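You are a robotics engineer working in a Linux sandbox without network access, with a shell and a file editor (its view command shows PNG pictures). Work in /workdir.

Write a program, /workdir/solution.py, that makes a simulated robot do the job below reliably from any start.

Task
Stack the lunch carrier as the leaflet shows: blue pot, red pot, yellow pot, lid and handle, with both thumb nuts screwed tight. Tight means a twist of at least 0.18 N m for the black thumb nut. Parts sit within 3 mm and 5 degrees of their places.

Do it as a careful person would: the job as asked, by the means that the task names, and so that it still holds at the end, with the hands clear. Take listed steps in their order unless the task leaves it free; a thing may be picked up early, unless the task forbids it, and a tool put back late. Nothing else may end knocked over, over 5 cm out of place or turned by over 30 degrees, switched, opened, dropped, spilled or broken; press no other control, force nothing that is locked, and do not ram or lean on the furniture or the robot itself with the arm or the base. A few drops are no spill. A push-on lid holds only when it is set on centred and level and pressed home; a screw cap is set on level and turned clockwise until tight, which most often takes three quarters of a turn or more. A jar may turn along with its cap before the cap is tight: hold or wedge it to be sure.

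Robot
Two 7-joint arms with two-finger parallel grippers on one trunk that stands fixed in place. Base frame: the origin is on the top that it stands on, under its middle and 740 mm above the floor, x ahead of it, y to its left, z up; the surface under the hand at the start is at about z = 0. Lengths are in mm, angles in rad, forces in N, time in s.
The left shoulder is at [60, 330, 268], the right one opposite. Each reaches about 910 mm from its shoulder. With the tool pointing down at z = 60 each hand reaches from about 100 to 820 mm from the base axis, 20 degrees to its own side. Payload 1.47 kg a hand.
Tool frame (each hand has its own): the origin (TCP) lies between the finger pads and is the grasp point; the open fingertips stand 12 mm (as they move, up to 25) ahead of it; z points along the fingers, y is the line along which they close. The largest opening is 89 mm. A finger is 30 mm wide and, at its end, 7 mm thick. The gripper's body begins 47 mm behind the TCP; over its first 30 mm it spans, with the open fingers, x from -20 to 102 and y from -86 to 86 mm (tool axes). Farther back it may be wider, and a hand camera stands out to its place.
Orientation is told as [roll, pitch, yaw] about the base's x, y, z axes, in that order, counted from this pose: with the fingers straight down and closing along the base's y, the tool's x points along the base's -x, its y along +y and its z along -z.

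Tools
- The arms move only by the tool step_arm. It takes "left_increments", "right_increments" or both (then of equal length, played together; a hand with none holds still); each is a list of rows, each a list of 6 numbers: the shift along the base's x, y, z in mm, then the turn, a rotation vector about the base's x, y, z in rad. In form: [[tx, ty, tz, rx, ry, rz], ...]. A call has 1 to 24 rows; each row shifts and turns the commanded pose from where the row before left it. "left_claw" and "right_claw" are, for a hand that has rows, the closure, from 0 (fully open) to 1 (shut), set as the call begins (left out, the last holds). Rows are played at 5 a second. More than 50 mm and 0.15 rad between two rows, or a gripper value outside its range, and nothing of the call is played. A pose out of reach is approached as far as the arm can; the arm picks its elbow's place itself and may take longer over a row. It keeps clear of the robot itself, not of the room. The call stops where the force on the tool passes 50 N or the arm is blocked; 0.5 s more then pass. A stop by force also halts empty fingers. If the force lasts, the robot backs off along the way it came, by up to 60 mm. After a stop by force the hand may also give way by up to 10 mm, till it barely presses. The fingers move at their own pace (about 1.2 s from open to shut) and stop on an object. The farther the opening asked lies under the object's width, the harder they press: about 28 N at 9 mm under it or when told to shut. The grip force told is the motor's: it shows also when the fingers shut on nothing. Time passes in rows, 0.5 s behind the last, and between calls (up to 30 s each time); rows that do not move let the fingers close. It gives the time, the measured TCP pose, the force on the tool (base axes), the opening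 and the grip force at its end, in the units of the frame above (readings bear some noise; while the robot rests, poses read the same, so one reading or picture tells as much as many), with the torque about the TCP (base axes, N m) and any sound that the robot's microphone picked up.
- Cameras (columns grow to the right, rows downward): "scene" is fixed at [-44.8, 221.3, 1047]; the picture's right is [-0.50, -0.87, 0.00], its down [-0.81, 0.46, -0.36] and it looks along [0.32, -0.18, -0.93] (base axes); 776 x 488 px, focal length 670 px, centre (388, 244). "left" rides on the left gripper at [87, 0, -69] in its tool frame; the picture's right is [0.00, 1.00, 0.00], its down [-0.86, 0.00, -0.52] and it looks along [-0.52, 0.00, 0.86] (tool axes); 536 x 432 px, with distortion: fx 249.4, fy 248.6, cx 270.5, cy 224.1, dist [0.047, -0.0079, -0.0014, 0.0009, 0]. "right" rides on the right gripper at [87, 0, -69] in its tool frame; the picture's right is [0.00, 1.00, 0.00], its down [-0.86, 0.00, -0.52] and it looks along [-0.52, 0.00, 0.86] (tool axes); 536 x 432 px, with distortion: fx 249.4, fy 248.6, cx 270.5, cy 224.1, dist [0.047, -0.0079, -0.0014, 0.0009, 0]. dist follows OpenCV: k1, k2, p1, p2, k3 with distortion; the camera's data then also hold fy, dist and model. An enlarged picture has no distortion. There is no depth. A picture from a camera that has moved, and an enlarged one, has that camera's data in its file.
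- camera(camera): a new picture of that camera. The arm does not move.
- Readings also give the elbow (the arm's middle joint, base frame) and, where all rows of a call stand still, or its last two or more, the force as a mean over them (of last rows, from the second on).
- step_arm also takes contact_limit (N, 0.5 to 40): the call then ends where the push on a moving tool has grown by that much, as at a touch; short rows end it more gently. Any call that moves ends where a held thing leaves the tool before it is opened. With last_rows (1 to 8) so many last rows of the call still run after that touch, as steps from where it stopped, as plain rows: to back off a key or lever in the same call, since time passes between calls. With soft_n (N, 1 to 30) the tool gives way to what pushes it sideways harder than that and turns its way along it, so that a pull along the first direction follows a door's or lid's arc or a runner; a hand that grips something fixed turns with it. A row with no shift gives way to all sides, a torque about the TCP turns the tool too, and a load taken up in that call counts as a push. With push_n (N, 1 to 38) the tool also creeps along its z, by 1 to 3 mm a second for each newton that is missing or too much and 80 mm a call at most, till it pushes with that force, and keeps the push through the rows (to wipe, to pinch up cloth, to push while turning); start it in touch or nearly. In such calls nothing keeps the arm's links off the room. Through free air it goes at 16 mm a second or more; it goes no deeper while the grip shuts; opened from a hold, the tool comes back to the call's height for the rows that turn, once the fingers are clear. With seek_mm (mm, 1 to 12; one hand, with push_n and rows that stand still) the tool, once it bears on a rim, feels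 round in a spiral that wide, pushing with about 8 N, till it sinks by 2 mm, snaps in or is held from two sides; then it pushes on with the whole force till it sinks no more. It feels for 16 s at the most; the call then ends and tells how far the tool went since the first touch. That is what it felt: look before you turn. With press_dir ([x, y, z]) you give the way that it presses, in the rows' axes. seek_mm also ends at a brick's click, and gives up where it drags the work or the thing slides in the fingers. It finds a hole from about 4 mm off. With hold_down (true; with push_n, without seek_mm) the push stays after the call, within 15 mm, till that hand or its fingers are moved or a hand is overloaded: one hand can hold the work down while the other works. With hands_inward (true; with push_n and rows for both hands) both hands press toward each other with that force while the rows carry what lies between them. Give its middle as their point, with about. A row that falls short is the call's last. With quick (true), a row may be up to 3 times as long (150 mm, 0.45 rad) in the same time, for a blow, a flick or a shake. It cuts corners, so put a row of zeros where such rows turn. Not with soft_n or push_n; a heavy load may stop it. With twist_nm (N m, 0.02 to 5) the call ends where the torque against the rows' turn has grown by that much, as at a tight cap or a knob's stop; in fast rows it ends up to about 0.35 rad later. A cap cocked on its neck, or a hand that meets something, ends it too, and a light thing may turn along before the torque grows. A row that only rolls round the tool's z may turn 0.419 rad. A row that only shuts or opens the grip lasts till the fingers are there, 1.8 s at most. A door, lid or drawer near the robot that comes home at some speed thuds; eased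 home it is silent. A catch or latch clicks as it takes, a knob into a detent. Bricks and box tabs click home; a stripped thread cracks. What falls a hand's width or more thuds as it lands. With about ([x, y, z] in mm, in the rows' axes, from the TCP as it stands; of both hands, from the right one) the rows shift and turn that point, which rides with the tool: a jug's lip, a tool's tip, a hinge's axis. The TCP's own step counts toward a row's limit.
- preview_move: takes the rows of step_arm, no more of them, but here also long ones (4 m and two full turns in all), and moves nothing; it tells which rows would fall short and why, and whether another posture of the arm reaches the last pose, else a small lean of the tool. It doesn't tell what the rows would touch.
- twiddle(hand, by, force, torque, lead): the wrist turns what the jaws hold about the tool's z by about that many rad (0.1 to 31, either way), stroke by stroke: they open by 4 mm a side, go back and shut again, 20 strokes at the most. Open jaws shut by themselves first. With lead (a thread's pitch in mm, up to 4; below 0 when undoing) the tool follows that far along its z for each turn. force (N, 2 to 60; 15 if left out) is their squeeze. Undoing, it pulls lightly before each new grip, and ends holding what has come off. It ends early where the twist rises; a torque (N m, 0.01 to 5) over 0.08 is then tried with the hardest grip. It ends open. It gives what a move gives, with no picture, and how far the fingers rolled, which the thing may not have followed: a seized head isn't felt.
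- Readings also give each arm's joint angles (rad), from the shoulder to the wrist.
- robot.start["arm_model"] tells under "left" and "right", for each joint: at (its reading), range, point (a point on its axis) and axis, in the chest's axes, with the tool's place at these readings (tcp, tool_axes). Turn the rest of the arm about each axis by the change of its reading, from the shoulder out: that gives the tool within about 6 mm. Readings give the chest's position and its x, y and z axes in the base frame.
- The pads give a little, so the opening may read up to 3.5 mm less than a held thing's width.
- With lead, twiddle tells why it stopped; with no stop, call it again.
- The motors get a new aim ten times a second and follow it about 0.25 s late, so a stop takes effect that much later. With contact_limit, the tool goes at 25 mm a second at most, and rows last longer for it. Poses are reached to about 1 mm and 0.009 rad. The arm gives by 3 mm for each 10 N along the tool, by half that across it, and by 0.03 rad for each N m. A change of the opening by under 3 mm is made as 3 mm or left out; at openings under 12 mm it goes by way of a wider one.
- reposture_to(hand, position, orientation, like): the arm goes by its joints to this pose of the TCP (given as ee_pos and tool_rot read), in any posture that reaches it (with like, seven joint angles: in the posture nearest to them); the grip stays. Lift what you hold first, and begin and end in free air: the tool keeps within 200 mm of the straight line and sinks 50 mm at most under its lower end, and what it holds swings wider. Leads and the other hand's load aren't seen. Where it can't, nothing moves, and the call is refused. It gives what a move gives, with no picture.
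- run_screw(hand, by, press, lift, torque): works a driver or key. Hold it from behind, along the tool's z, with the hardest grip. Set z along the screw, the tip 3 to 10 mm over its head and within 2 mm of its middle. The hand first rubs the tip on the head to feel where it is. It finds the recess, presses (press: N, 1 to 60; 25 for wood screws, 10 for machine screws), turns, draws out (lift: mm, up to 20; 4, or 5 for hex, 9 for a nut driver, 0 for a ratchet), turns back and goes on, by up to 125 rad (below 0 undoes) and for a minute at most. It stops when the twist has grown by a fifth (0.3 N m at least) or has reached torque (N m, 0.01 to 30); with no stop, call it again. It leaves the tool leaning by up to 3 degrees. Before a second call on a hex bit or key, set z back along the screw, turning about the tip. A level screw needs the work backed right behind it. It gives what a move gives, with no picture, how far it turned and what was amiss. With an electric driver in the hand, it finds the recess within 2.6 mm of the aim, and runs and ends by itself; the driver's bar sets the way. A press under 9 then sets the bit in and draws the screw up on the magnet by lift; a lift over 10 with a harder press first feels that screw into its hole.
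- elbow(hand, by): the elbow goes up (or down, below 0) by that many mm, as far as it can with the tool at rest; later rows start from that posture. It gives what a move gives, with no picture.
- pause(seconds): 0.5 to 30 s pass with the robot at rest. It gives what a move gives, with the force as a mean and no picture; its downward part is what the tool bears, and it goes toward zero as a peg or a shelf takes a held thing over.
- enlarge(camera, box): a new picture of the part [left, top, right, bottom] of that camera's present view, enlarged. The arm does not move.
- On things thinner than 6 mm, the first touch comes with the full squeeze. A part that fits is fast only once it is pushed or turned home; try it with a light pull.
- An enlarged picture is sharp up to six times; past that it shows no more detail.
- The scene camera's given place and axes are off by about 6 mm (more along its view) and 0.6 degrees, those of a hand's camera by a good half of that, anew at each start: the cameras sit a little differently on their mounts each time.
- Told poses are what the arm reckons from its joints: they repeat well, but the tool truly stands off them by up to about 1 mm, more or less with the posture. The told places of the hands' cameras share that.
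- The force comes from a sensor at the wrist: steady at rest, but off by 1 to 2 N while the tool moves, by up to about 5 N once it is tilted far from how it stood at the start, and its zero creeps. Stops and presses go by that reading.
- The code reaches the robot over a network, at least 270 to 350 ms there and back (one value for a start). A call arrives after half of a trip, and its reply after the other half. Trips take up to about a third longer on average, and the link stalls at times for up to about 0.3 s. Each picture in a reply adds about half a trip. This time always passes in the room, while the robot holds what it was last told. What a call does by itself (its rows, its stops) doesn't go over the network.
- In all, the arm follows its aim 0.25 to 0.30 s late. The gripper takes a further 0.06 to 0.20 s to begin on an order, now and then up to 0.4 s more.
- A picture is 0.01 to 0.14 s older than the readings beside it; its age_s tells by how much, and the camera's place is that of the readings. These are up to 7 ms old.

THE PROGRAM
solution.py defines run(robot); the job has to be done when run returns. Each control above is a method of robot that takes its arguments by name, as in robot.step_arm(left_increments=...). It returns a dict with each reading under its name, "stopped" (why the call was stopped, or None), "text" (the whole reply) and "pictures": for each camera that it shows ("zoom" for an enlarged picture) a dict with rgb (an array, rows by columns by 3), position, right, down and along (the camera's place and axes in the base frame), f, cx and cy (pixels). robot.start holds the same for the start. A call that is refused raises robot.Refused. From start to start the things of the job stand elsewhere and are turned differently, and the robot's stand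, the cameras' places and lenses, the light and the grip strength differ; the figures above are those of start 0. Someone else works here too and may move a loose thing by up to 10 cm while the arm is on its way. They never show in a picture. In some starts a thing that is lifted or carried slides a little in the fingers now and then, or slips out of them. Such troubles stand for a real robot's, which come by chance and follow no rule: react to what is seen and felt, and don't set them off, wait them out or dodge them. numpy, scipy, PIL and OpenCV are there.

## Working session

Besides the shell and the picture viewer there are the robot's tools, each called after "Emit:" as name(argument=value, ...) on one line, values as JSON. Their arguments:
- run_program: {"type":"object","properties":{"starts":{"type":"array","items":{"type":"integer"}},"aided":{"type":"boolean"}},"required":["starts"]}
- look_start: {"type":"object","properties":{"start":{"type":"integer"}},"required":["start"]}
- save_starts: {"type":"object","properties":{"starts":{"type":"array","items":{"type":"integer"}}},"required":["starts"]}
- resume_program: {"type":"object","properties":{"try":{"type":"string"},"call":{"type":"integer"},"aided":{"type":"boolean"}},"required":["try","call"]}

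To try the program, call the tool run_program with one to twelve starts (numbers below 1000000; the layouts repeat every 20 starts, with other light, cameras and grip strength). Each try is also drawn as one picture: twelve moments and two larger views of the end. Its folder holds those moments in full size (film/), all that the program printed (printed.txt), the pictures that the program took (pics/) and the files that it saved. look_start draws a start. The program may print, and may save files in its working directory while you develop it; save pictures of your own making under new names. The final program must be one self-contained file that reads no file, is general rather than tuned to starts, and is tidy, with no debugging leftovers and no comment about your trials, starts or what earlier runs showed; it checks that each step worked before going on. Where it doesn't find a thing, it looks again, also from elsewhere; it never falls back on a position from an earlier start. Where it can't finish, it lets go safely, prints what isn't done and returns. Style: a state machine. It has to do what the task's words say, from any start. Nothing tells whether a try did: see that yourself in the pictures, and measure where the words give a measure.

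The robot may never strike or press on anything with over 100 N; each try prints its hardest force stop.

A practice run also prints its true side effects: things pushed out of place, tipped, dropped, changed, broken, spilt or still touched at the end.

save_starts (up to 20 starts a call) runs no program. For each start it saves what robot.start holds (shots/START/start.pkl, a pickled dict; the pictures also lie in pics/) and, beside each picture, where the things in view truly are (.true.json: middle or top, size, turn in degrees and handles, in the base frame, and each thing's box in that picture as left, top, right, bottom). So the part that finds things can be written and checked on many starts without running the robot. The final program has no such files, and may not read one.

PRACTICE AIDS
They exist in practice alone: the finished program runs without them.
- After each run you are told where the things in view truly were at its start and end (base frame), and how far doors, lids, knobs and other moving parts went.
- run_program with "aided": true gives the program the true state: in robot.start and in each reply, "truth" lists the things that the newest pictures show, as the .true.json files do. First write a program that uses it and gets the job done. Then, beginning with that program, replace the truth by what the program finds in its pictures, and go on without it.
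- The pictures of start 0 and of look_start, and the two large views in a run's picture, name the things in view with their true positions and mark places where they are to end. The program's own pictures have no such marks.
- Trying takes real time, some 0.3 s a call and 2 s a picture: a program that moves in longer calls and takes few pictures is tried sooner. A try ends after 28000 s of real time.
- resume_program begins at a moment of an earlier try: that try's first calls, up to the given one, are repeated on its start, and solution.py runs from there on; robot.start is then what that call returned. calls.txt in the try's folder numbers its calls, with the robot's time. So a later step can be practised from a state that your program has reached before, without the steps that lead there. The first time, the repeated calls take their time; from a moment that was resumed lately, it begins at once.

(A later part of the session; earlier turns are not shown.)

```bash
cd /workdir && wc -l src/*.py dev/*.py && cat src/f_job.py
```

```text
    74 src/a_geometry.py
   170 src/b_shapes.py
   220 src/c_vision.py
   175 src/d_arm.py
    80 src/e_parts.py
   460 src/f_job.py
    27 dev/base0.py
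    83 dev/debug.py
    11 dev/draw.py
    99 dev/geo.py
  1179 dev/lib.py
    11 dev/mont.py
    19 dev/montage.py
   584 dev/survey_solution.py
    14 dev/t_cal.py
    19 dev/t_feat.py
    27 dev/t_feat2.py
    20 dev/t_survey.py
    17 dev/x_nut.py
    12 dev/x_nut2.py
  3301 total
# -------------------------------------------------------------------------------------- job

Lookout = namedtuple("Lookout", "hand x y yaw")
LOOKOUTS = [Lookout("left", 370, 150, 0.0), Lookout("left", 350, 430, 0.3),
            Lookout("right", 380, -140, 0.0), Lookout("right", 190, -170, 0.0)]
SPARE_LOOKOUTS = [Lookout("right", 330, 40, 0.0), Lookout("right", 360, -380, -0.8),
                  Lookout("left", 220, 130, 0.0), Lookout("left", 330, 600, 1.3)]
WIDE_BOX = (70, 0, 466, 320)
MOST_SETBACKS = 8
STROKE = 2 * math.tau / 10
THREAD_PITCH = 1.0
SNUG, TIGHT = 0.1, 0.26


class Job:
    """The state machine. Each state is a method that gives the next one, or None at the end."""

    def __init__(self, robot):
        self.robot = robot
        self.arms = {name: Arm(robot, name) for name in ("left", "right")}
        self.arm = self.arms["right"]
        self.stacked = []
        self.seen = {}
        self.visits = Counter()
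        self.frame = None
        self.place = self.grasp = self.held = self.seat = None
        self.setbacks = self.turns = 0
        self.failed_grasps = []

    @property
    def part(self):
        return PARTS[len(self.stacked)]

    @property
    def kind(self):
        return self.part.kind

    def run(self):
        state = self.search
        while state:
            try:
                state = state()
            except (Setback, self.robot.Refused) as trouble:
                print(f"{self.part.name}: {trouble}")
                self.setbacks += 1
                state = (self.recover if self.setbacks < MOST_SETBACKS
                         else self.give_up if self.setbacks < MOST_SETBACKS + 2 else None)

    # Moving

    def go(self, *waypoints, **options):
        if not self.arm.move(*waypoints, **options):
            raise Setback("the hand did not get where it was to go")

    def park(self):
        arm = self.arm
        arm.move(*arm.route(tool_pose((300, arm.side * 480, 340), arm.side * 1.5)))

    def use(self, hand):
        if self.arm is not self.arms[hand]:
            self.park()
            self.arm = self.arms[hand]
        return self.arm

    def let_go(self):
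        arm = self.arm
        arm.grip(self.kind.width + 14)
        self.held = None
        arm.move(behind(arm.aim, 25), step=8)
        arm.move(behind(arm.aim, max(0.0, 250 - arm.aim[2, 3])))

    # Looking

    def survey(self, lookout):
        """Note what shows from a lookout; gives the poses of the loose parts by their names."""
        arm = self.use(lookout.hand)
        yaw = lookout.yaw + arm.side * 0.7 * (self.setbacks % 3)
        self.visits[lookout] += 1
        arm.move(*arm.route(arm.viewpoint((lookout.x, lookout.y, 0), yaw, 0.35, 420)), opening=WIDEST)
        view, found = arm.picture(WIDE_BOX), {}
        for shape in {part.kind.shape for part in PARTS[len(self.stacked):]}:
            for fit in sightings(shape, view, TRAY_FLOOR / 2 if shape is NUT else TRAY_FLOOR):
                found.setdefault(name_of(shape, view, fit), []).append(fit.pose)
        if self.frame is None:
            self.sight_carrier(view)
        if self.kind is NUTS:
            found["tray"] = [fit.pose for fit in sightings(TRAY, view, 0)[:1] if fit.score > 0.45]
        self.seen.update({name: poses for name, poses in found.items() if name and poses})
        return found

    def sight_carrier(self, view):
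        fits = [fit for fit in sightings(carrier_shape(self.stacked), view, 0) if fit.score > 0.34]
        if fits:
            self.frame = fits[0].pose if self.frame is None else min(
                (fits[0].pose @ rigid(rz=yaw) for yaw in HALF_TURNS),
                key=lambda pose: abs(wrap(yaw_of(pose) - yaw_of(self.frame))))
        return bool(fits)

    def look_at(self, shape, pose, margin=12.0):
        return self.arm.look(apply(pose, shape.edges[:, :3]), margin)

    def past_load(self, view):
        view.blockers.append((self.arm.pose @ self.held, self.kind.shape.solids))
        return view

    def measure_hold(self):
        """Find how the part lies in the fingers; gives how far it has slid."""
        arm, shape = self.arm, self.kind.shape
        if not arm.holds(self.kind.width):
            raise Setback("it has slipped out of the fingers")
        guess = arm.pose @ self.held
        view = self.look_at(shape, guess, 8)
        fit = measure(shape, [view], guess, shape.held())
        if fit.score < 0.48:
            fit = max(fit, measure(shape, [view], guess, 2.5 * shape.held(), tries=10), key=lambda fit: fit.score)
        if fit.score < 0.35:
            raise Setback("it does not show in the fingers")
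        self.held = inverse(arm.pose) @ fit.pose
        return length(apply(fit.pose, shape.top[:, :3]) - apply(guess, shape.top[:, :3]), axis=1).max()

    def is_seated(self, pose):
        place = inverse(self.frame @ self.part.seat) @ pose
        return length(place[:2, 3]) < 2.8 and abs(place[2, 3]) < 2.2 and tilt_of(place) < 0.05

    def nut_on_rod(self, height):
        """The pose of the nut on its rod, near this height."""
        guess = self.frame @ at_height(self.part.seat, height)
        fit = measure(NUT, [self.look_at(NUT, guess)], guess, np.array([1.5, 1.5, 2.5, 0.01, 0.01, 0.25]))
        if fit.score < 0.4:
            raise Setback("it is not on the rod")
        return fit.pose

    # Planning

    def obstacles(self):
        things = [(self.frame, carrier_shape(self.stacked).solids)]
        shapes = {"tray": TRAY, **{part.name: part.kind.shape for part in PARTS[len(self.stacked):]}}
        for name, shape in shapes.items():
            things += [(pose, shape.solids) for pose in self.seen.get(name, ())
                       if shape is TRAY or apart(pose, self.place) > 20]
        return things

    def cost(self, pose, opening, obstacles):
        """A pose is the better, the easier on the arm, the nearer to the robot and the clearer of things."""
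        points = apply(pose, hand_points(opening))
        gap = clearance(points, obstacles)
        return self.arm.strain(pose) + points[:, 0].max() / 25 + max(0.0, 6 - gap) ** 2 + 100 * (gap < 0)

    def best_seat(self, held):
        """The cost and the seat, among those that differ by a turn, that suit a hold best."""
        yaws, obstacles = ALL_ROUND if self.kind is LIDS else HALF_TURNS, []
        if self.kind is NUTS:
            yaws = np.subtract(HALF_TURNS, yaw_of(inverse(held) @ FINGERS_DOWN))
            obstacles = [(self.frame, carrier_shape(self.stacked).solids)]
        seats = [self.part.seat @ rigid(rz=yaw) for yaw in yaws]
        return min(((self.cost(self.frame @ seat @ inverse(held), self.kind.width, obstacles), seat) for seat in seats),
                   key=lambda pair: pair[0])

    def best_grasp(self):
        """The cheapest grasp that the arm can reach, unlike those that have failed."""
        arm, obstacles, grasps = self.arm, self.obstacles(), self.kind.grasps
        goals = [self.place @ grasp.pose for grasp in grasps]
        costs = np.array([grasp.penalty + self.cost(goal, grasp.opening, obstacles) for grasp, goal in zip(grasps, goals)])
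        if self.kind.shape in (POT, HANDLE):
            costs += [self.best_seat(inverse(grasp.pose))[0] for grasp in grasps]
        failed = list(self.failed_grasps)
        for _ in range(12):
            unlike = [[length(increment(goal, bad) / (8, 8, 4, 0.15, 0.15, 0.4)) for bad in failed] for goal in goals]
            best = np.argmin(costs + 150 * np.exp(-np.square(unlike)).sum(1))
            if arm.reaches(*self.way_to(goals[best]), goals[best]):
                return grasps[best]
            failed.append(goals[best])
        raise Setback("it is out of reach")

    def way_to(self, goal):
        """Waypoints that end a little short of a grasp, along the fingers."""
        return [*self.arm.route(behind(goal, TRAVEL_HEIGHT - goal[2, 3])), behind(goal, 50)]

    def over_seat(self, gap):
        """The tool's pose that holds the part over its seat, so far short of the rods' tips."""
        return self.frame @ at_height(self.seat, ROD_TOP + gap - self.kind.entry) @ inverse(self.held)

    def beside_seat(self):
        """Poses from which the carrier shows past the held part."""
        high = self.over_seat(self.kind.entry + 95)
        return [high @ rigid(y=self.held[1, 3] + side * 55) for side in SIDES if side * self.held[1, 3] > -20]

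    # States: fetching a part

    def search(self):
        """Look over the table till the carrier and the next part are found."""
        name, known = self.part.name, self.seen.get(self.part.name)
        order = sorted(LOOKOUTS, key=lambda lookout: apart(known[0], rigid(lookout.x, lookout.y))
                       if known else self.visits[lookout])
        for lookout in order + SPARE_LOOKOUTS:
            found = self.survey(lookout)
            if found.get(name) and self.frame is not None:
                self.place = found[name][self.setbacks % len(found[name])]
                return self.approach if self.arm.calibrated else self.calibrate
        raise Setback("it is not to be seen" if self.frame is not None else "the frame is not to be seen")

    def calibrate(self):
        """Learn how this hand's camera sits, from views all round the part."""
        arm, shape, views, shifts = self.arm, self.kind.shape, [], []
        for turn, pitch, distance in ((0.5, 0.4, 260), (1.7, -0.1, 200), (2.9, 0.4, 200), (4.2, 0.0, 260)):
            yaw = arm.azimuth(self.place) + arm.side * turn
            arm.move(arm.viewpoint(apply(self.place, shape.centre), yaw, pitch, distance))
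            views.append(self.look_at(shape, self.place, 20))
            shifts.append((arm.camera() - views[-1].camera)[:3, 3])
        pose, error = calibrate(shape, views, self.place)
        for view in views:
            view.camera = view.camera @ error
        if min(assess(shape, [view], pose).score for view in views) < 0.35:
            raise Setback("it is not where it was")
        arm.mount_error, arm.camera_shift, arm.calibrated = error, rigid(*np.mean(shifts, 0)), True
        self.place = arm.camera_shift @ pose
        return self.approach

    def approach(self):
        """Go over the part and take a close look at it."""
        shape = self.kind.shape
        self.grasp = self.best_grasp()
        self.go(*self.way_to(self.place @ self.grasp.pose), opening=self.grasp.opening)
        view = self.look_at(shape, self.place)
        fit = measure(shape, [view], self.place, shape.standing(3) + tilt_of(self.place) * np.r_[0, 0, 0, 0.5, 0.5, 0])
        if name_of(shape, view, fit) != self.part.name:
            raise Setback("it is not where it was")
        if shape is NUT:
            fit = fit._replace(pose=rigid(*fit.pose[:3, 3], rz=yaw_of(self.place)))
        self.place = fit.pose
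        return self.pick

    def pick(self):
        arm, goal = self.arm, self.place @ self.grasp.pose
        self.failed_grasps.append(goal)
        self.go(behind(goal, 28))
        arm.move(goal, step=3, contact_limit=3)
        if length(increment(arm.pose, goal)[:3]) > 3:
            raise Setback("the fingers met something")
        arm.grip(0)
        if not arm.holds(self.kind.width):
            raise Setback("the fingers missed it")
        self.failed_grasps.pop()
        self.held = inverse(arm.pose) @ self.place
        self.go(rigid(z=15) @ goal, behind(rigid(z=15) @ goal, 20), step=8)
        self.measure_hold()
        depth = fingertip(arm.opening) - apply(self.held, [*self.grasp.pose[:2, 3] * (self.kind is POTS), self.kind.top])[2]
        return self.carry if depth > 6 else self.put_down

    def put_down(self):
        """Set a poorly held part on a free spot, to take it anew."""
        arm, obstacles = self.arm, self.obstacles()
        outline = self.kind.shape.edges[:, :3] * (1, 1, 0)
        spots = [self.place] + [rigid(45 * math.cos(yaw), 45 * math.sin(yaw)) @ self.place for yaw in ALL_ROUND]
        spot = max(spots, key=lambda spot: min(20, clearance(apply(spot, outline), obstacles))
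                   + length(spot[:2, 3] - arm.shoulder) / 100 * (self.kind is NUTS))
        goal = spot @ inverse(self.held)
        self.go(*arm.route(rigid(z=20) @ goal, 0), step=20)
        arm.move(rigid(z=-12) @ goal, step=1.5, contact_limit=2.5)
        self.let_go()
        self.seen[self.part.name] = [spot]
        self.setbacks += 1
        return self.search if self.setbacks < MOST_SETBACKS else self.give_up

    def carry(self):
        self.go(behind(self.arm.aim, 250 - self.arm.aim[2, 3]))
        return self.aim

    # States: stacking it

    def aim(self):
        """Measure the rods and the held part with the same camera, and bring them into line."""
        arm, views, carrier = self.arm, [], carrier_shape(self.stacked)
        self.seat = self.best_seat(self.held)[1]
        for pose in self.beside_seat():
            self.go(*arm.route(pose, pose[2, 3]))
            views.append(self.past_load(self.look_at(FRAME, self.frame, 15)))
        if not arm.holds(self.kind.width):
            raise Setback("it has slipped out of the fingers")
        fit = measure(carrier, views, self.frame, FRAME.standing(5))
        if min(assess(carrier, [view], fit.pose).score for view in views) < 0.3:
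            return self.seek_carrier
        self.frame = fit.pose
        self.go(*arm.route(self.over_seat(35), 0))
        self.measure_hold()
        views.append(self.past_load(self.look_at(FRAME, self.frame, 15)))
        if assess(carrier, views[-1:], self.frame, tolerance=1.0).score < 0.2:
            raise Setback("the carrier is not where it was")
        shape, blockers = FRAME, [(self.frame @ part.seat, part.kind.shape.solids) for part in self.stacked]
        if self.kind is LIDS:
            shape, blockers = carrier, []
        self.frame = measure(shape, views, self.frame, FRAME.standing(1, 1), blockers).pose
        for _ in range(3):
            self.go(self.over_seat(8), step=10)
            if self.measure_hold() < 2 or self.kind.shape in (LID, NUT):
                break
        return self.start_nut if self.kind is NUTS else self.lower if self.kind is LIDS else self.thread

    def seek_carrier(self):
        """Look round for a carrier that has been moved, with the part in the hand."""
        arm, pose = self.arm, self.beside_seat()[0]
        for x, y in ((0, 0), (-80, 80), (-80, -80), (40, -100), (40, 100)):
            arm.move(*arm.route(rigid(x, y, 60) @ pose))
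            if self.sight_carrier(self.past_load(arm.picture((0, 0, *arm.frame_size)))):
                break
        raise Setback("the carrier is not where it was")

    def thread(self):
        """Ease the part's two holes over the rods' tips."""
        if not self.arm.move(self.over_seat(-6), step=1.5, contact_limit=3):
            raise Setback("it met a rod's tip")
        return self.lower

    def lower(self):
        """Let the part down till it bears, and see that it is in its seat."""
        arm = self.arm
        for _ in range(4):
            goal = self.frame @ self.seat @ inverse(self.held)
            arm.move(at_height(goal, arm.pose[2, 3] + 1), step=2)
            if arm.pose[2, 3] < goal[2, 3] + 12 or arm.move(rigid(z=10) @ goal, step=5, contact_limit=5):
                arm.move(rigid(z=-6) @ goal, step=1.5, contact_limit=4)
            self.measure_hold()
            if self.is_seated(arm.pose @ self.held):
                self.let_go()
                return self.inspect
        raise Setback("it does not go down into its seat")

    def inspect(self):
        """With the hand clear, see whether the part is in its seat."""
        arm, shape = self.arm, self.kind.shape
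        guess = self.frame @ self.seat
        arm.move(*arm.route(arm.viewpoint(apply(guess, shape.centre), yaw_of(arm.aim @ FINGERS_DOWN), 0.2,
                                          340 - guess[2, 3]), 0), opening=WIDEST)
        view = self.look_at(shape, guess, 20)
        fit = measure(shape, [view], guess, shape.held())
        if name_of(shape, view, fit) != self.part.name:
            raise Setback("it is not on the carrier")
        if self.is_seated(fit.pose):
            return self.advance
        self.place = fit.pose
        self.setbacks += 1
        return self.approach if self.setbacks < MOST_SETBACKS else self.give_up

    def advance(self):
        self.stacked.append(self.part)
        self.setbacks = self.turns = 0
        self.seat, self.failed_grasps = None, []
        if len(self.stacked) == len(PARTS):
            self.park()
            print("The carrier is stacked and both nuts are tight.")
            return None
        return self.revisit if self.part is FIRST_NUT and self.stacked[-1] is SECOND_NUT else self.search

    # States: the nuts

    def start_nut(self):
        """Slip the nut over the rod's tip, down to where its thread begins."""
        arm = self.arm
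        arm.move(self.over_seat(-12), step=1.5, contact_limit=3)
        if (inverse(self.frame) @ arm.pose @ self.held)[2, 3] > ROD_TOP - 4:
            arm.play([STILL] * 3, push_n=5, seek_mm=3)
        self.measure_hold()
        nut = inverse(self.frame) @ arm.pose @ self.held
        if nut[2, 3] > ROD_TOP - 3 or apart(nut, self.seat) > 5:
            raise Setback("it did not go onto the rod")
        arm.grip(38)
        self.held, self.place = None, self.frame @ nut
        return self.screw

    def revisit(self):
        """Go to a nut that is on its rod already."""
        self.place = self.frame @ self.part.seat
        goal = self.screwing_pose()
        self.go(*self.arm.route(behind(goal, 35), 250), opening=38)
        self.place = self.nut_on_rod(self.part.seat[2, 3] + 2)
        self.go(behind(self.screwing_pose(), 20))
        self.go(self.screwing_pose(), step=3, contact_limit=3)
        return self.tighten

    def screwing_pose(self):
        """Upright round the nut, with the fingers either side of the handle."""
        poses = [tool_pose(apply(self.place, [0, 0, 29]), yaw_of(self.frame) + yaw) for yaw in HALF_TURNS]
        return min(poses, key=lambda pose: self.arm.strain(pose @ rigid(rz=STROKE / 2))
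                   + self.arm.strain(pose @ rigid(rz=-STROKE / 2)))

    def screw(self):
        """Centre on the nut and run it down by one turn, or till it is snug."""
        arm = self.arm
        self.turns += 1
        if self.turns > 14:
            raise Setback("it does not run down its thread")
        self.place = self.nut_on_rod((inverse(self.frame) @ self.place)[2, 3])
        self.frame = rigid(*(self.place - self.frame @ self.part.seat)[:2, 3]) @ self.frame
        self.go(self.screwing_pose() @ rigid(rz=-STROKE / 2), step=3)
        for _ in range(round(math.tau / STROKE)):
            if not arm.roll(STROKE, 3, opening=0, twist_nm=SNUG):
                arm.grip(38)
                return self.tighten
            arm.roll(-STROKE, 3, opening=36)
        self.place = rigid(z=-THREAD_PITCH) @ self.place
        return self.screw

    def tighten(self):
        """Turn on in small steps till the nut bears the twist."""
        arm = self.arm
        self.place = self.nut_on_rod((inverse(self.frame) @ self.place)[2, 3])
        phase = wrap(10 * (yaw_of(self.place) - yaw_of(self.screwing_pose() @ rigid(rz=-STROKE / 2) @ FINGERS_DOWN))) / 10
        self.go(self.screwing_pose() @ rigid(rz=-STROKE / 2 - phase), step=3)
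        rest = arm.twist
        arm.grip(0)
        twists = [0.0]
        while np.mean(twists[-2:]) < TIGHT and len(twists) < STROKE / 0.05:
            arm.roll(0.05 if twists[-1] < TIGHT else 0.01, 1)
            twists.append(arm.twist - rest)
        print(np.round(twists, 2).tolist())
        arm.roll(-0.02, 1)
        arm.grip(38)
        if np.mean(twists[-2:]) < TIGHT:
            self.turns += 1
            return self.tighten if max(twists) > SNUG and self.turns <= 14 else self.screw
        if not self.is_seated(self.nut_on_rod(self.part.seat[2, 3])):
            raise Setback("it is stuck above the handle")
        self.let_go()
        return self.advance

    # States: after a setback

    def recover(self):
        arm = self.arm
        if self.held is not None and arm.holds(self.kind.width):
            arm.move(at_height(arm.aim, max(arm.aim[2, 3], 270)), step=8)
            self.measure_hold()
            return self.aim
        self.let_go()
        if self.seat is not None and self.kind is not NUTS:
            return self.inspect_once
        return self.search

    def inspect_once(self):
        try:
            return self.inspect()
        except Setback:
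            self.seat = None
            return self.search

    def give_up(self):
        """Set down what is held, clear the hands and tell what is left to do."""
        print("Not done:", ", ".join(part.name for part in PARTS[len(self.stacked):]))
        arm = self.arm
        if self.held is not None and arm.holds(self.kind.width):
            goal = self.place @ inverse(self.held)
            arm.move(*arm.route(rigid(z=20) @ goal))
            arm.move(rigid(z=-12) @ goal, step=1.5, contact_limit=2.5)
        self.let_go()
        self.park()
        return None


def run(robot):
    Job(robot).run()
```

```bash
cd /workdir && cat src/a_geometry.py src/d_arm.py src/e_parts.py
```

```text
"""Stack the lunch carrier: blue pot, red pot, yellow pot, lid, handle and two thumb nuts.

Things are found and measured by fitting edge models to the hand cameras' pictures. The
camera of the carrying hand sees both the part and the rods, so that each part is aimed
relative to the rods and not by dead reckoning. A state machine takes the parts in turn.
Lengths are in mm, angles in rad, poses are 4 x 4 matrices.
"""
import math
from collections import Counter, namedtuple
from itertools import product

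import cv2
import numpy as np
from scipy.spatial.transform import Rotation

# ------------------------------------------------------------------------------------ poses

inverse = np.linalg.inv
length = np.linalg.norm
FINGERS_DOWN = np.diag([-1.0, 1.0, -1.0, 1.0])


def rigid(x=0.0, y=0.0, z=0.0, rx=0.0, ry=0.0, rz=0.0):
    """The pose with this place and this rotation vector."""
    pose = np.eye(4)
    pose[:3, :3] = Rotation.from_rotvec([rx, ry, rz]).as_matrix()
    pose[:3, 3] = x, y, z
    return pose


def numbers(pose):
    """Place and rotation vector of a pose: the inverse of rigid."""
    return np.r_[pose[:3, 3], Rotation.from_matrix(pose[:3, :3]).as_rotvec()]


def increment(start, goal):
    """Shift and turn, in the base's axes, that lead from one pose to another."""
    return np.r_[goal[:3, 3] - start[:3, 3], numbers(goal @ inverse(start))[3:]]


def apply(pose, points):
    return np.asarray(points, float) @ pose[:3, :3].T + pose[:3, 3]


def at_height(pose, z):
    return rigid(z=z - pose[2, 3]) @ pose


def wrap(angle):
    return (angle + math.pi) % math.tau - math.pi


def yaw_of(pose):
    """The turn about the vertical of a roughly upright pose."""
    return math.atan2(pose[1, 0] - pose[0, 1], pose[0, 0] + pose[1, 1])


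def tilt_of(pose):
    return math.acos(min(1.0, abs(pose[2, 2])))


def levelled(pose):
    return rigid(*pose[:3, 3], rz=yaw_of(pose))


def apart(a, b):
    """The level distance between two poses."""
    return length(a[:2, 3] - b[:2, 3])


def tool_pose(place, yaw, pitch=0.0):
    return rigid(*place, rz=yaw) @ rigid(ry=pitch) @ FINGERS_DOWN


# ------------------------------------------------------------------------------------- arms

CAMERA_MOUNT = np.array([[0, -0.8557, -0.5174, 86.9], [1, 0, 0, 0], [0, -0.5174, 0.8557, -69.8], [0, 0, 0, 1]])
WIDEST = 89.0
TRAVEL_HEIGHT = 300.0
STILL = [0.0] * 6


class Setback(Exception):
    """A step did not work out."""


def closure(opening):
    return float(np.clip(1 - opening / WIDEST, 0, 1))


def fingertip(opening):
    """How far the fingertips stand ahead of the TCP."""
    return float(np.interp(opening, [0, 25, 50, 70, WIDEST], [25, 24.5, 22, 18, 12]))


def behind(pose, distance):
    """The tool's pose so far back along its fingers."""
    return pose @ rigid(z=-distance)


def hand_points(opening):
    """Points on the outside of the fingers, the gripper's body and its camera."""
    half, tip = opening / 2, fingertip(opening)
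    points = [(x, side * (half + out), z) for side in SIDES for x in (-13, -6, 0, 6, 13)
              for out, z in ((0, tip), (7, tip), (9, tip - 15), (22, tip - 32), (42, -47))]
    return np.array(points + [(x, y, -47) for x in (40, 70, 102) for y in (-25, 0, 25)])


def clearance(points, obstacles):
    """The least distance of points from obstacles, each a pose and its upright cylinders."""
    gaps = [np.inf]
    for pose, solids in obstacles:
        local, (x, y, radius, _, top) = apply(inverse(pose), points)[:, :, None], np.transpose(solids)
        gaps.append(np.maximum(np.hypot(local[:, 0] - x, local[:, 1] - y) - radius, local[:, 2] - top).min())
    return min(gaps)


class Arm:
    """One arm with its gripper and its camera."""

    def __init__(self, robot, name):
        self.robot, self.name = robot, name
        self.side = 1 if name == "left" else -1
        self.shoulder = np.array(robot.start["arm_model"][name]["point"][0][:2])
        lens = robot.start["pictures"][name]
        self.focal, self.centre = lens["f"], np.array([lens["cx"], lens["cy"]])
        self.frame_size = np.array(lens["rgb"].shape[1::-1])
        self.mount_error, self.camera_shift = np.eye(4), np.eye(4)
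        self.calibrated = False
        self.aim = None
        self.take(robot.start)

    def take(self, reply):
        """Keep a reply's readings. The aim follows the tool where a move was cut short."""
        roll, pitch, yaw = reply[f"{self.name}_tool_rot"]
        self.pose = rigid(*reply[f"{self.name}_ee_pos"], rz=yaw) @ rigid(ry=pitch) @ rigid(rx=roll) @ FINGERS_DOWN
        self.opening = reply[f"{self.name}_opening"]
        self.twist = reply[f"{self.name}_ft_torque"][2]
        self.wrist = reply[f"{self.name}_joint angles"][6]
        if self.aim is None or reply["stopped"] or not self.is_at(self.aim):
            self.aim = self.pose
        return reply

    def is_at(self, goal):
        error = increment(self.pose, goal)
        return length(error[:3]) < 3.5 and length(error[3:]) < 0.025

    def azimuth(self, pose):
        return math.atan2(*(pose[:2, 3] - self.shoulder)[::-1])

    def wrist_at(self, pose):
        """About where the last joint stands at a pose; its range ends a little short of pi."""
        return wrap(self.side * (yaw_of(pose @ FINGERS_DOWN) - self.azimuth(pose)) - math.pi)

    def strain(self, pose):
        """A cost for a pose that brings the wrist near the end of its range or near the shoulder."""
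        wrist = abs(self.wrist_at(pose))
        out = length(apply(pose, [0, 0, -250])[:2] - self.shoulder)
        return wrist + 100 * max(0.0, wrist - 2.5) + max(0.0, 205 - out)

    def rows(self, waypoints, step, swing=0.14):
        """Rows along straight lines, turning the way round that the wrist's range allows."""
        rows, start, wrist = [], self.aim, self.wrist
        for goal in waypoints:
            ends = [pose @ FINGERS_DOWN for pose in (start, goal)]
            yaws = [yaw_of(pose) for pose in ends]
            leans = [numbers(rigid(rz=-yaw) @ pose)[3:] for yaw, pose in zip(yaws, ends)]
            turn, sweep = wrap(yaws[1] - yaws[0]), self.azimuth(goal) - self.azimuth(start)
            if abs(wrist + self.side * (turn - sweep)) > math.pi + 0.25 and abs(turn) > 0.3:
                turn -= math.copysign(math.tau, turn)
            wrist += self.side * (turn - sweep)
            shift, lean = goal[:3, 3] - start[:3, 3], leans[1] - leans[0]
            count = math.ceil(max(length(shift) / step, math.hypot(turn, length(lean)) / swing, 1))
            poses = [rigid(*(start[:3, 3] + part * shift), rz=yaws[0] + part * turn)
                     @ rigid(0, 0, 0, *(leans[0] + part * lean)) for part in np.linspace(0, 1, count + 1)]
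            rows += [increment(a, b).tolist() for a, b in zip(poses, poses[1:])]
            start = goal
        return rows

    def play(self, rows, opening=None, **options):
        """Play rows; tells whether they ran to their end."""
        if opening is not None:
            options[f"{self.name}_claw"] = closure(opening)
        for first in range(0, len(rows), 24):
            for row in rows[first:first + 24]:
                self.aim = rigid(*(self.aim[:3, 3] + row[:3]), *row[3:]) @ rigid(*-self.aim[:3, 3]) @ self.aim
            reply = self.robot.step_arm(**{f"{self.name}_increments": rows[first:first + 24]}, **options)
            if self.take(reply)["stopped"]:
                return False
        return True

    def move(self, *waypoints, step=45.0, opening=None, **options):
        """Go through the waypoints; tells whether the tool got to the last."""
        return self.play(self.rows(waypoints, step), opening, **options) and self.is_at(waypoints[-1])

    def reaches(self, *waypoints):
        rows = self.rows(waypoints, 150, 0.5)
        return "every row is in reach" in self.robot.preview_move(**{f"{self.name}_increments": rows})["text"]

    def roll(self, angle, rows, opening=None, **options):
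        """Turn about the tool's own axis, clockwise seen from above, after setting the fingers."""
        turn = [0.0, 0.0, 0.0, *(self.aim[:3, 2] * angle / rows)]
        return self.play([STILL] * (opening is not None) + [turn] * rows, opening, **options)

    def route(self, goal, height=TRAVEL_HEIGHT):
        """Waypoints that lead to a pose over everything on the table."""
        return [at_height(self.aim, max(height, self.aim[2, 3])), at_height(goal, max(height, goal[2, 3])), goal]

    def grip(self, opening):
        self.play([STILL], opening)

    def holds(self, width):
        return abs(self.opening - width) < 4

    def finger_solids(self):
        """The fingers as cylinders that block the camera's sight, with their pose."""
        half, tip = self.opening / 2, fingertip(self.opening)
        solids = [(x, side * (half + 5.5), 6.0, -20, tip + 2) for side in SIDES for x in (-12, -6, 0, 6, 12)]
        solids += [(x, side * (half + 13), 12.0, -45, 8) for side in SIDES for x in (-9, 0, 9)]
        solids += [(0, side * (half / 2 + y), 18.0, -60, -22) for side in SIDES for y in (28, 42)]
        return self.pose, solids

    def camera(self):
        return self.pose @ CAMERA_MOUNT @ self.mount_error

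    def viewpoint(self, target, yaw, pitch, distance):
        """The tool's pose from which the camera sees a point, just clear of the fingers."""
        sight = CAMERA_MOUNT[:3, 3] + distance * np.array([-0.40, 0, 0.917])
        return rigid(*target) @ tool_pose((0, 0, 0), yaw, pitch) @ rigid(*-sight)

    def picture(self, box):
        """A view of a part of the camera's field, placed in the frame that the arm moves in."""
        picture = self.robot.enlarge(camera=self.name, box=[int(edge) for edge in box])["pictures"]["zoom"]
        told = np.eye(4)
        axes = np.c_[picture["right"], picture["down"], picture["along"]]
        told[:3, :3], told[:3, 3] = Rotation.from_matrix(axes).as_matrix(), picture["position"]
        return View(picture, self.camera_shift @ told @ self.mount_error, [self.finger_solids()])

    def look(self, points, margin=12.0):
        """A view that just takes in these points and a margin round them."""
        local = apply(inverse(self.camera()), points)
        depth = np.maximum(local[:, 2:], 20.0)
        low, high = (self.centre + self.focal * (local[:, :2] + side * margin) / depth for side in (-1, 1))
        low, high = np.clip(low.min(0), 0, self.frame_size), np.clip(high.max(0), 0, self.frame_size)
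        half = self.frame_size / 2 * np.clip(((high - low) / self.frame_size).max(), 1 / 6, 1)
        middle = np.clip((low + high) / 2, half, self.frame_size - half)
        return self.picture(np.r_[middle - half, middle + half])


# ------------------------------------------------------------------------------------ parts

# A tool pose in the part's frame, the fingers' opening on their way to it, and what it is
# worse than the best.
Grasp = namedtuple("Grasp", "pose opening penalty")
# width: what the fingers read when they hold it. top: the height of what they hold it by.
# entry: the height at which a rod enters it.
Kind = namedtuple("Kind", "shape grasps width top entry")
# seat: its pose in the finished carrier.
Part = namedtuple("Part", "name kind seat")

HALF_TURNS = (0.0, math.pi)
ALL_ROUND = np.arange(30) * math.tau / 30


def nut_grasps():
    """Upright if it may be, leaning near the arm's base, off-centre or by its top near a rim."""
    grasps = []
    for yaw, lean, shift in product(ALL_ROUND, (0, 0.3, -0.3, 0.5, -0.5), (0, 4, -4)):
        tips = tool_pose((0, 0, 3 + 11 * abs(lean)), yaw, lean) @ rigid(shift + 12 * lean)
        grasps.append(Grasp(behind(tips, 24.5), 38, 20 * abs(lean) + abs(shift)))
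    return grasps + [Grasp(tool_pose((0, 0, 36.8), yaw), 34, 70) for yaw in ALL_ROUND]


POTS = Kind(POT, [Grasp(tool_pose((0, side * POT_WALL, 49.5), yaw), 24, 0) for side in SIDES for yaw in HALF_TURNS],
            width=6.8, top=POT_HEIGHT, entry=32.5)
LIDS = Kind(LID, [Grasp(tool_pose((0, 0, 42), yaw), 48, 0) for yaw in ALL_ROUND], width=26, top=31, entry=0)
HANDLES = Kind(HANDLE, [Grasp(tool_pose((0, 0, 63), yaw), 42, 0) for yaw in HALF_TURNS], width=17.5, top=63, entry=0)
NUTS = Kind(NUT, nut_grasps(), width=26.5, top=NUT_HEIGHT, entry=0)

FIRST_NUT, SECOND_NUT = (Part("nut", NUTS, rigid(side * ROD_X, 0, 162)) for side in SIDES)
# The first nut comes up again at the end, since the second may have drawn the stack together.
PARTS = [Part("blue pot", POTS, rigid(z=6)), Part("red pot", POTS, rigid(z=46)), Part("yellow pot", POTS, rigid(z=86)),
         Part("lid", LIDS, rigid(z=124.5)), Part("handle", HANDLES, rigid(z=126)), FIRST_NUT, SECOND_NUT, FIRST_NUT]


def carrier_shape(parts):
    """The frame with these parts on it; it is first sought by the uppermost."""
    layers = [FRAME] + [part.kind.shape.raised(part.seat[2, 3]) for part in parts if part.kind is not NUTS]
    return Shape([layers[-1].top], [layers[-1].edges[len(layers[-1].top):]] + [layer.edges for layer in layers[-3:-1]],
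                 sum((layer.posts for layer in layers), []), sum((layer.solids for layer in layers), []), turns=45)


def ring_colours(view, pose, radius, z):
    return view.colours(apply(pose, arc(0, z, radius, 40)[:, :3])) + 5


def brightness(view, pose, radius, z):
    return np.median(ring_colours(view, pose, radius, z).mean(1))


def name_of(shape, view, fit):
    """What a fitted shape is, going by its edges and its colours; None if it is nothing."""
    pose = fit.pose
    if shape is POT and fit.score > 0.38:
        red, green, blue = np.vstack([ring_colours(view, pose, 51, 38), ring_colours(view, pose, 52, 30)]).T
        shares = {"blue pot": 2 * np.mean(blue > red), "red pot": np.mean(green < 0.5 * red),
                  "yellow pot": np.mean((green > 0.62 * red) & (blue < 0.55 * green))}
        return max(shares, key=shares.get)
    if shape is LID and fit.score > 0.5 and brightness(view, pose, 7, 31) < 0.75 * brightness(view, pose, 45, 8):
        return "lid"
    if shape is HANDLE and fit.score > 0.42:
        return "handle"
    if shape is NUT and fit.score > 0.38 and brightness(view, pose, 1, 15) < 0.9 * brightness(view, pose, 8, 15):
        return "nut"
    return None


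def sightings(shape, view, foot, blockers=()):
    """Fits of a standing shape of which most is in the picture, the best first and none twice."""
    fits = [measure(shape, [view], pose, shape.standing(2.5), blockers, tries=1)
            for pose in candidates(shape, view, foot, 5)]
    kept = []
    for fit in sorted(fits, key=lambda fit: -fit.score):
        whole = len(shape.seen_from(apply(inverse(fit.pose), view.camera[:3, 3]))[0])
        if fit.shown > 0.65 * whole and all(apart(fit.pose, other.pose) > 20 for other in kept):
            kept.append(fit)
    return kept
```

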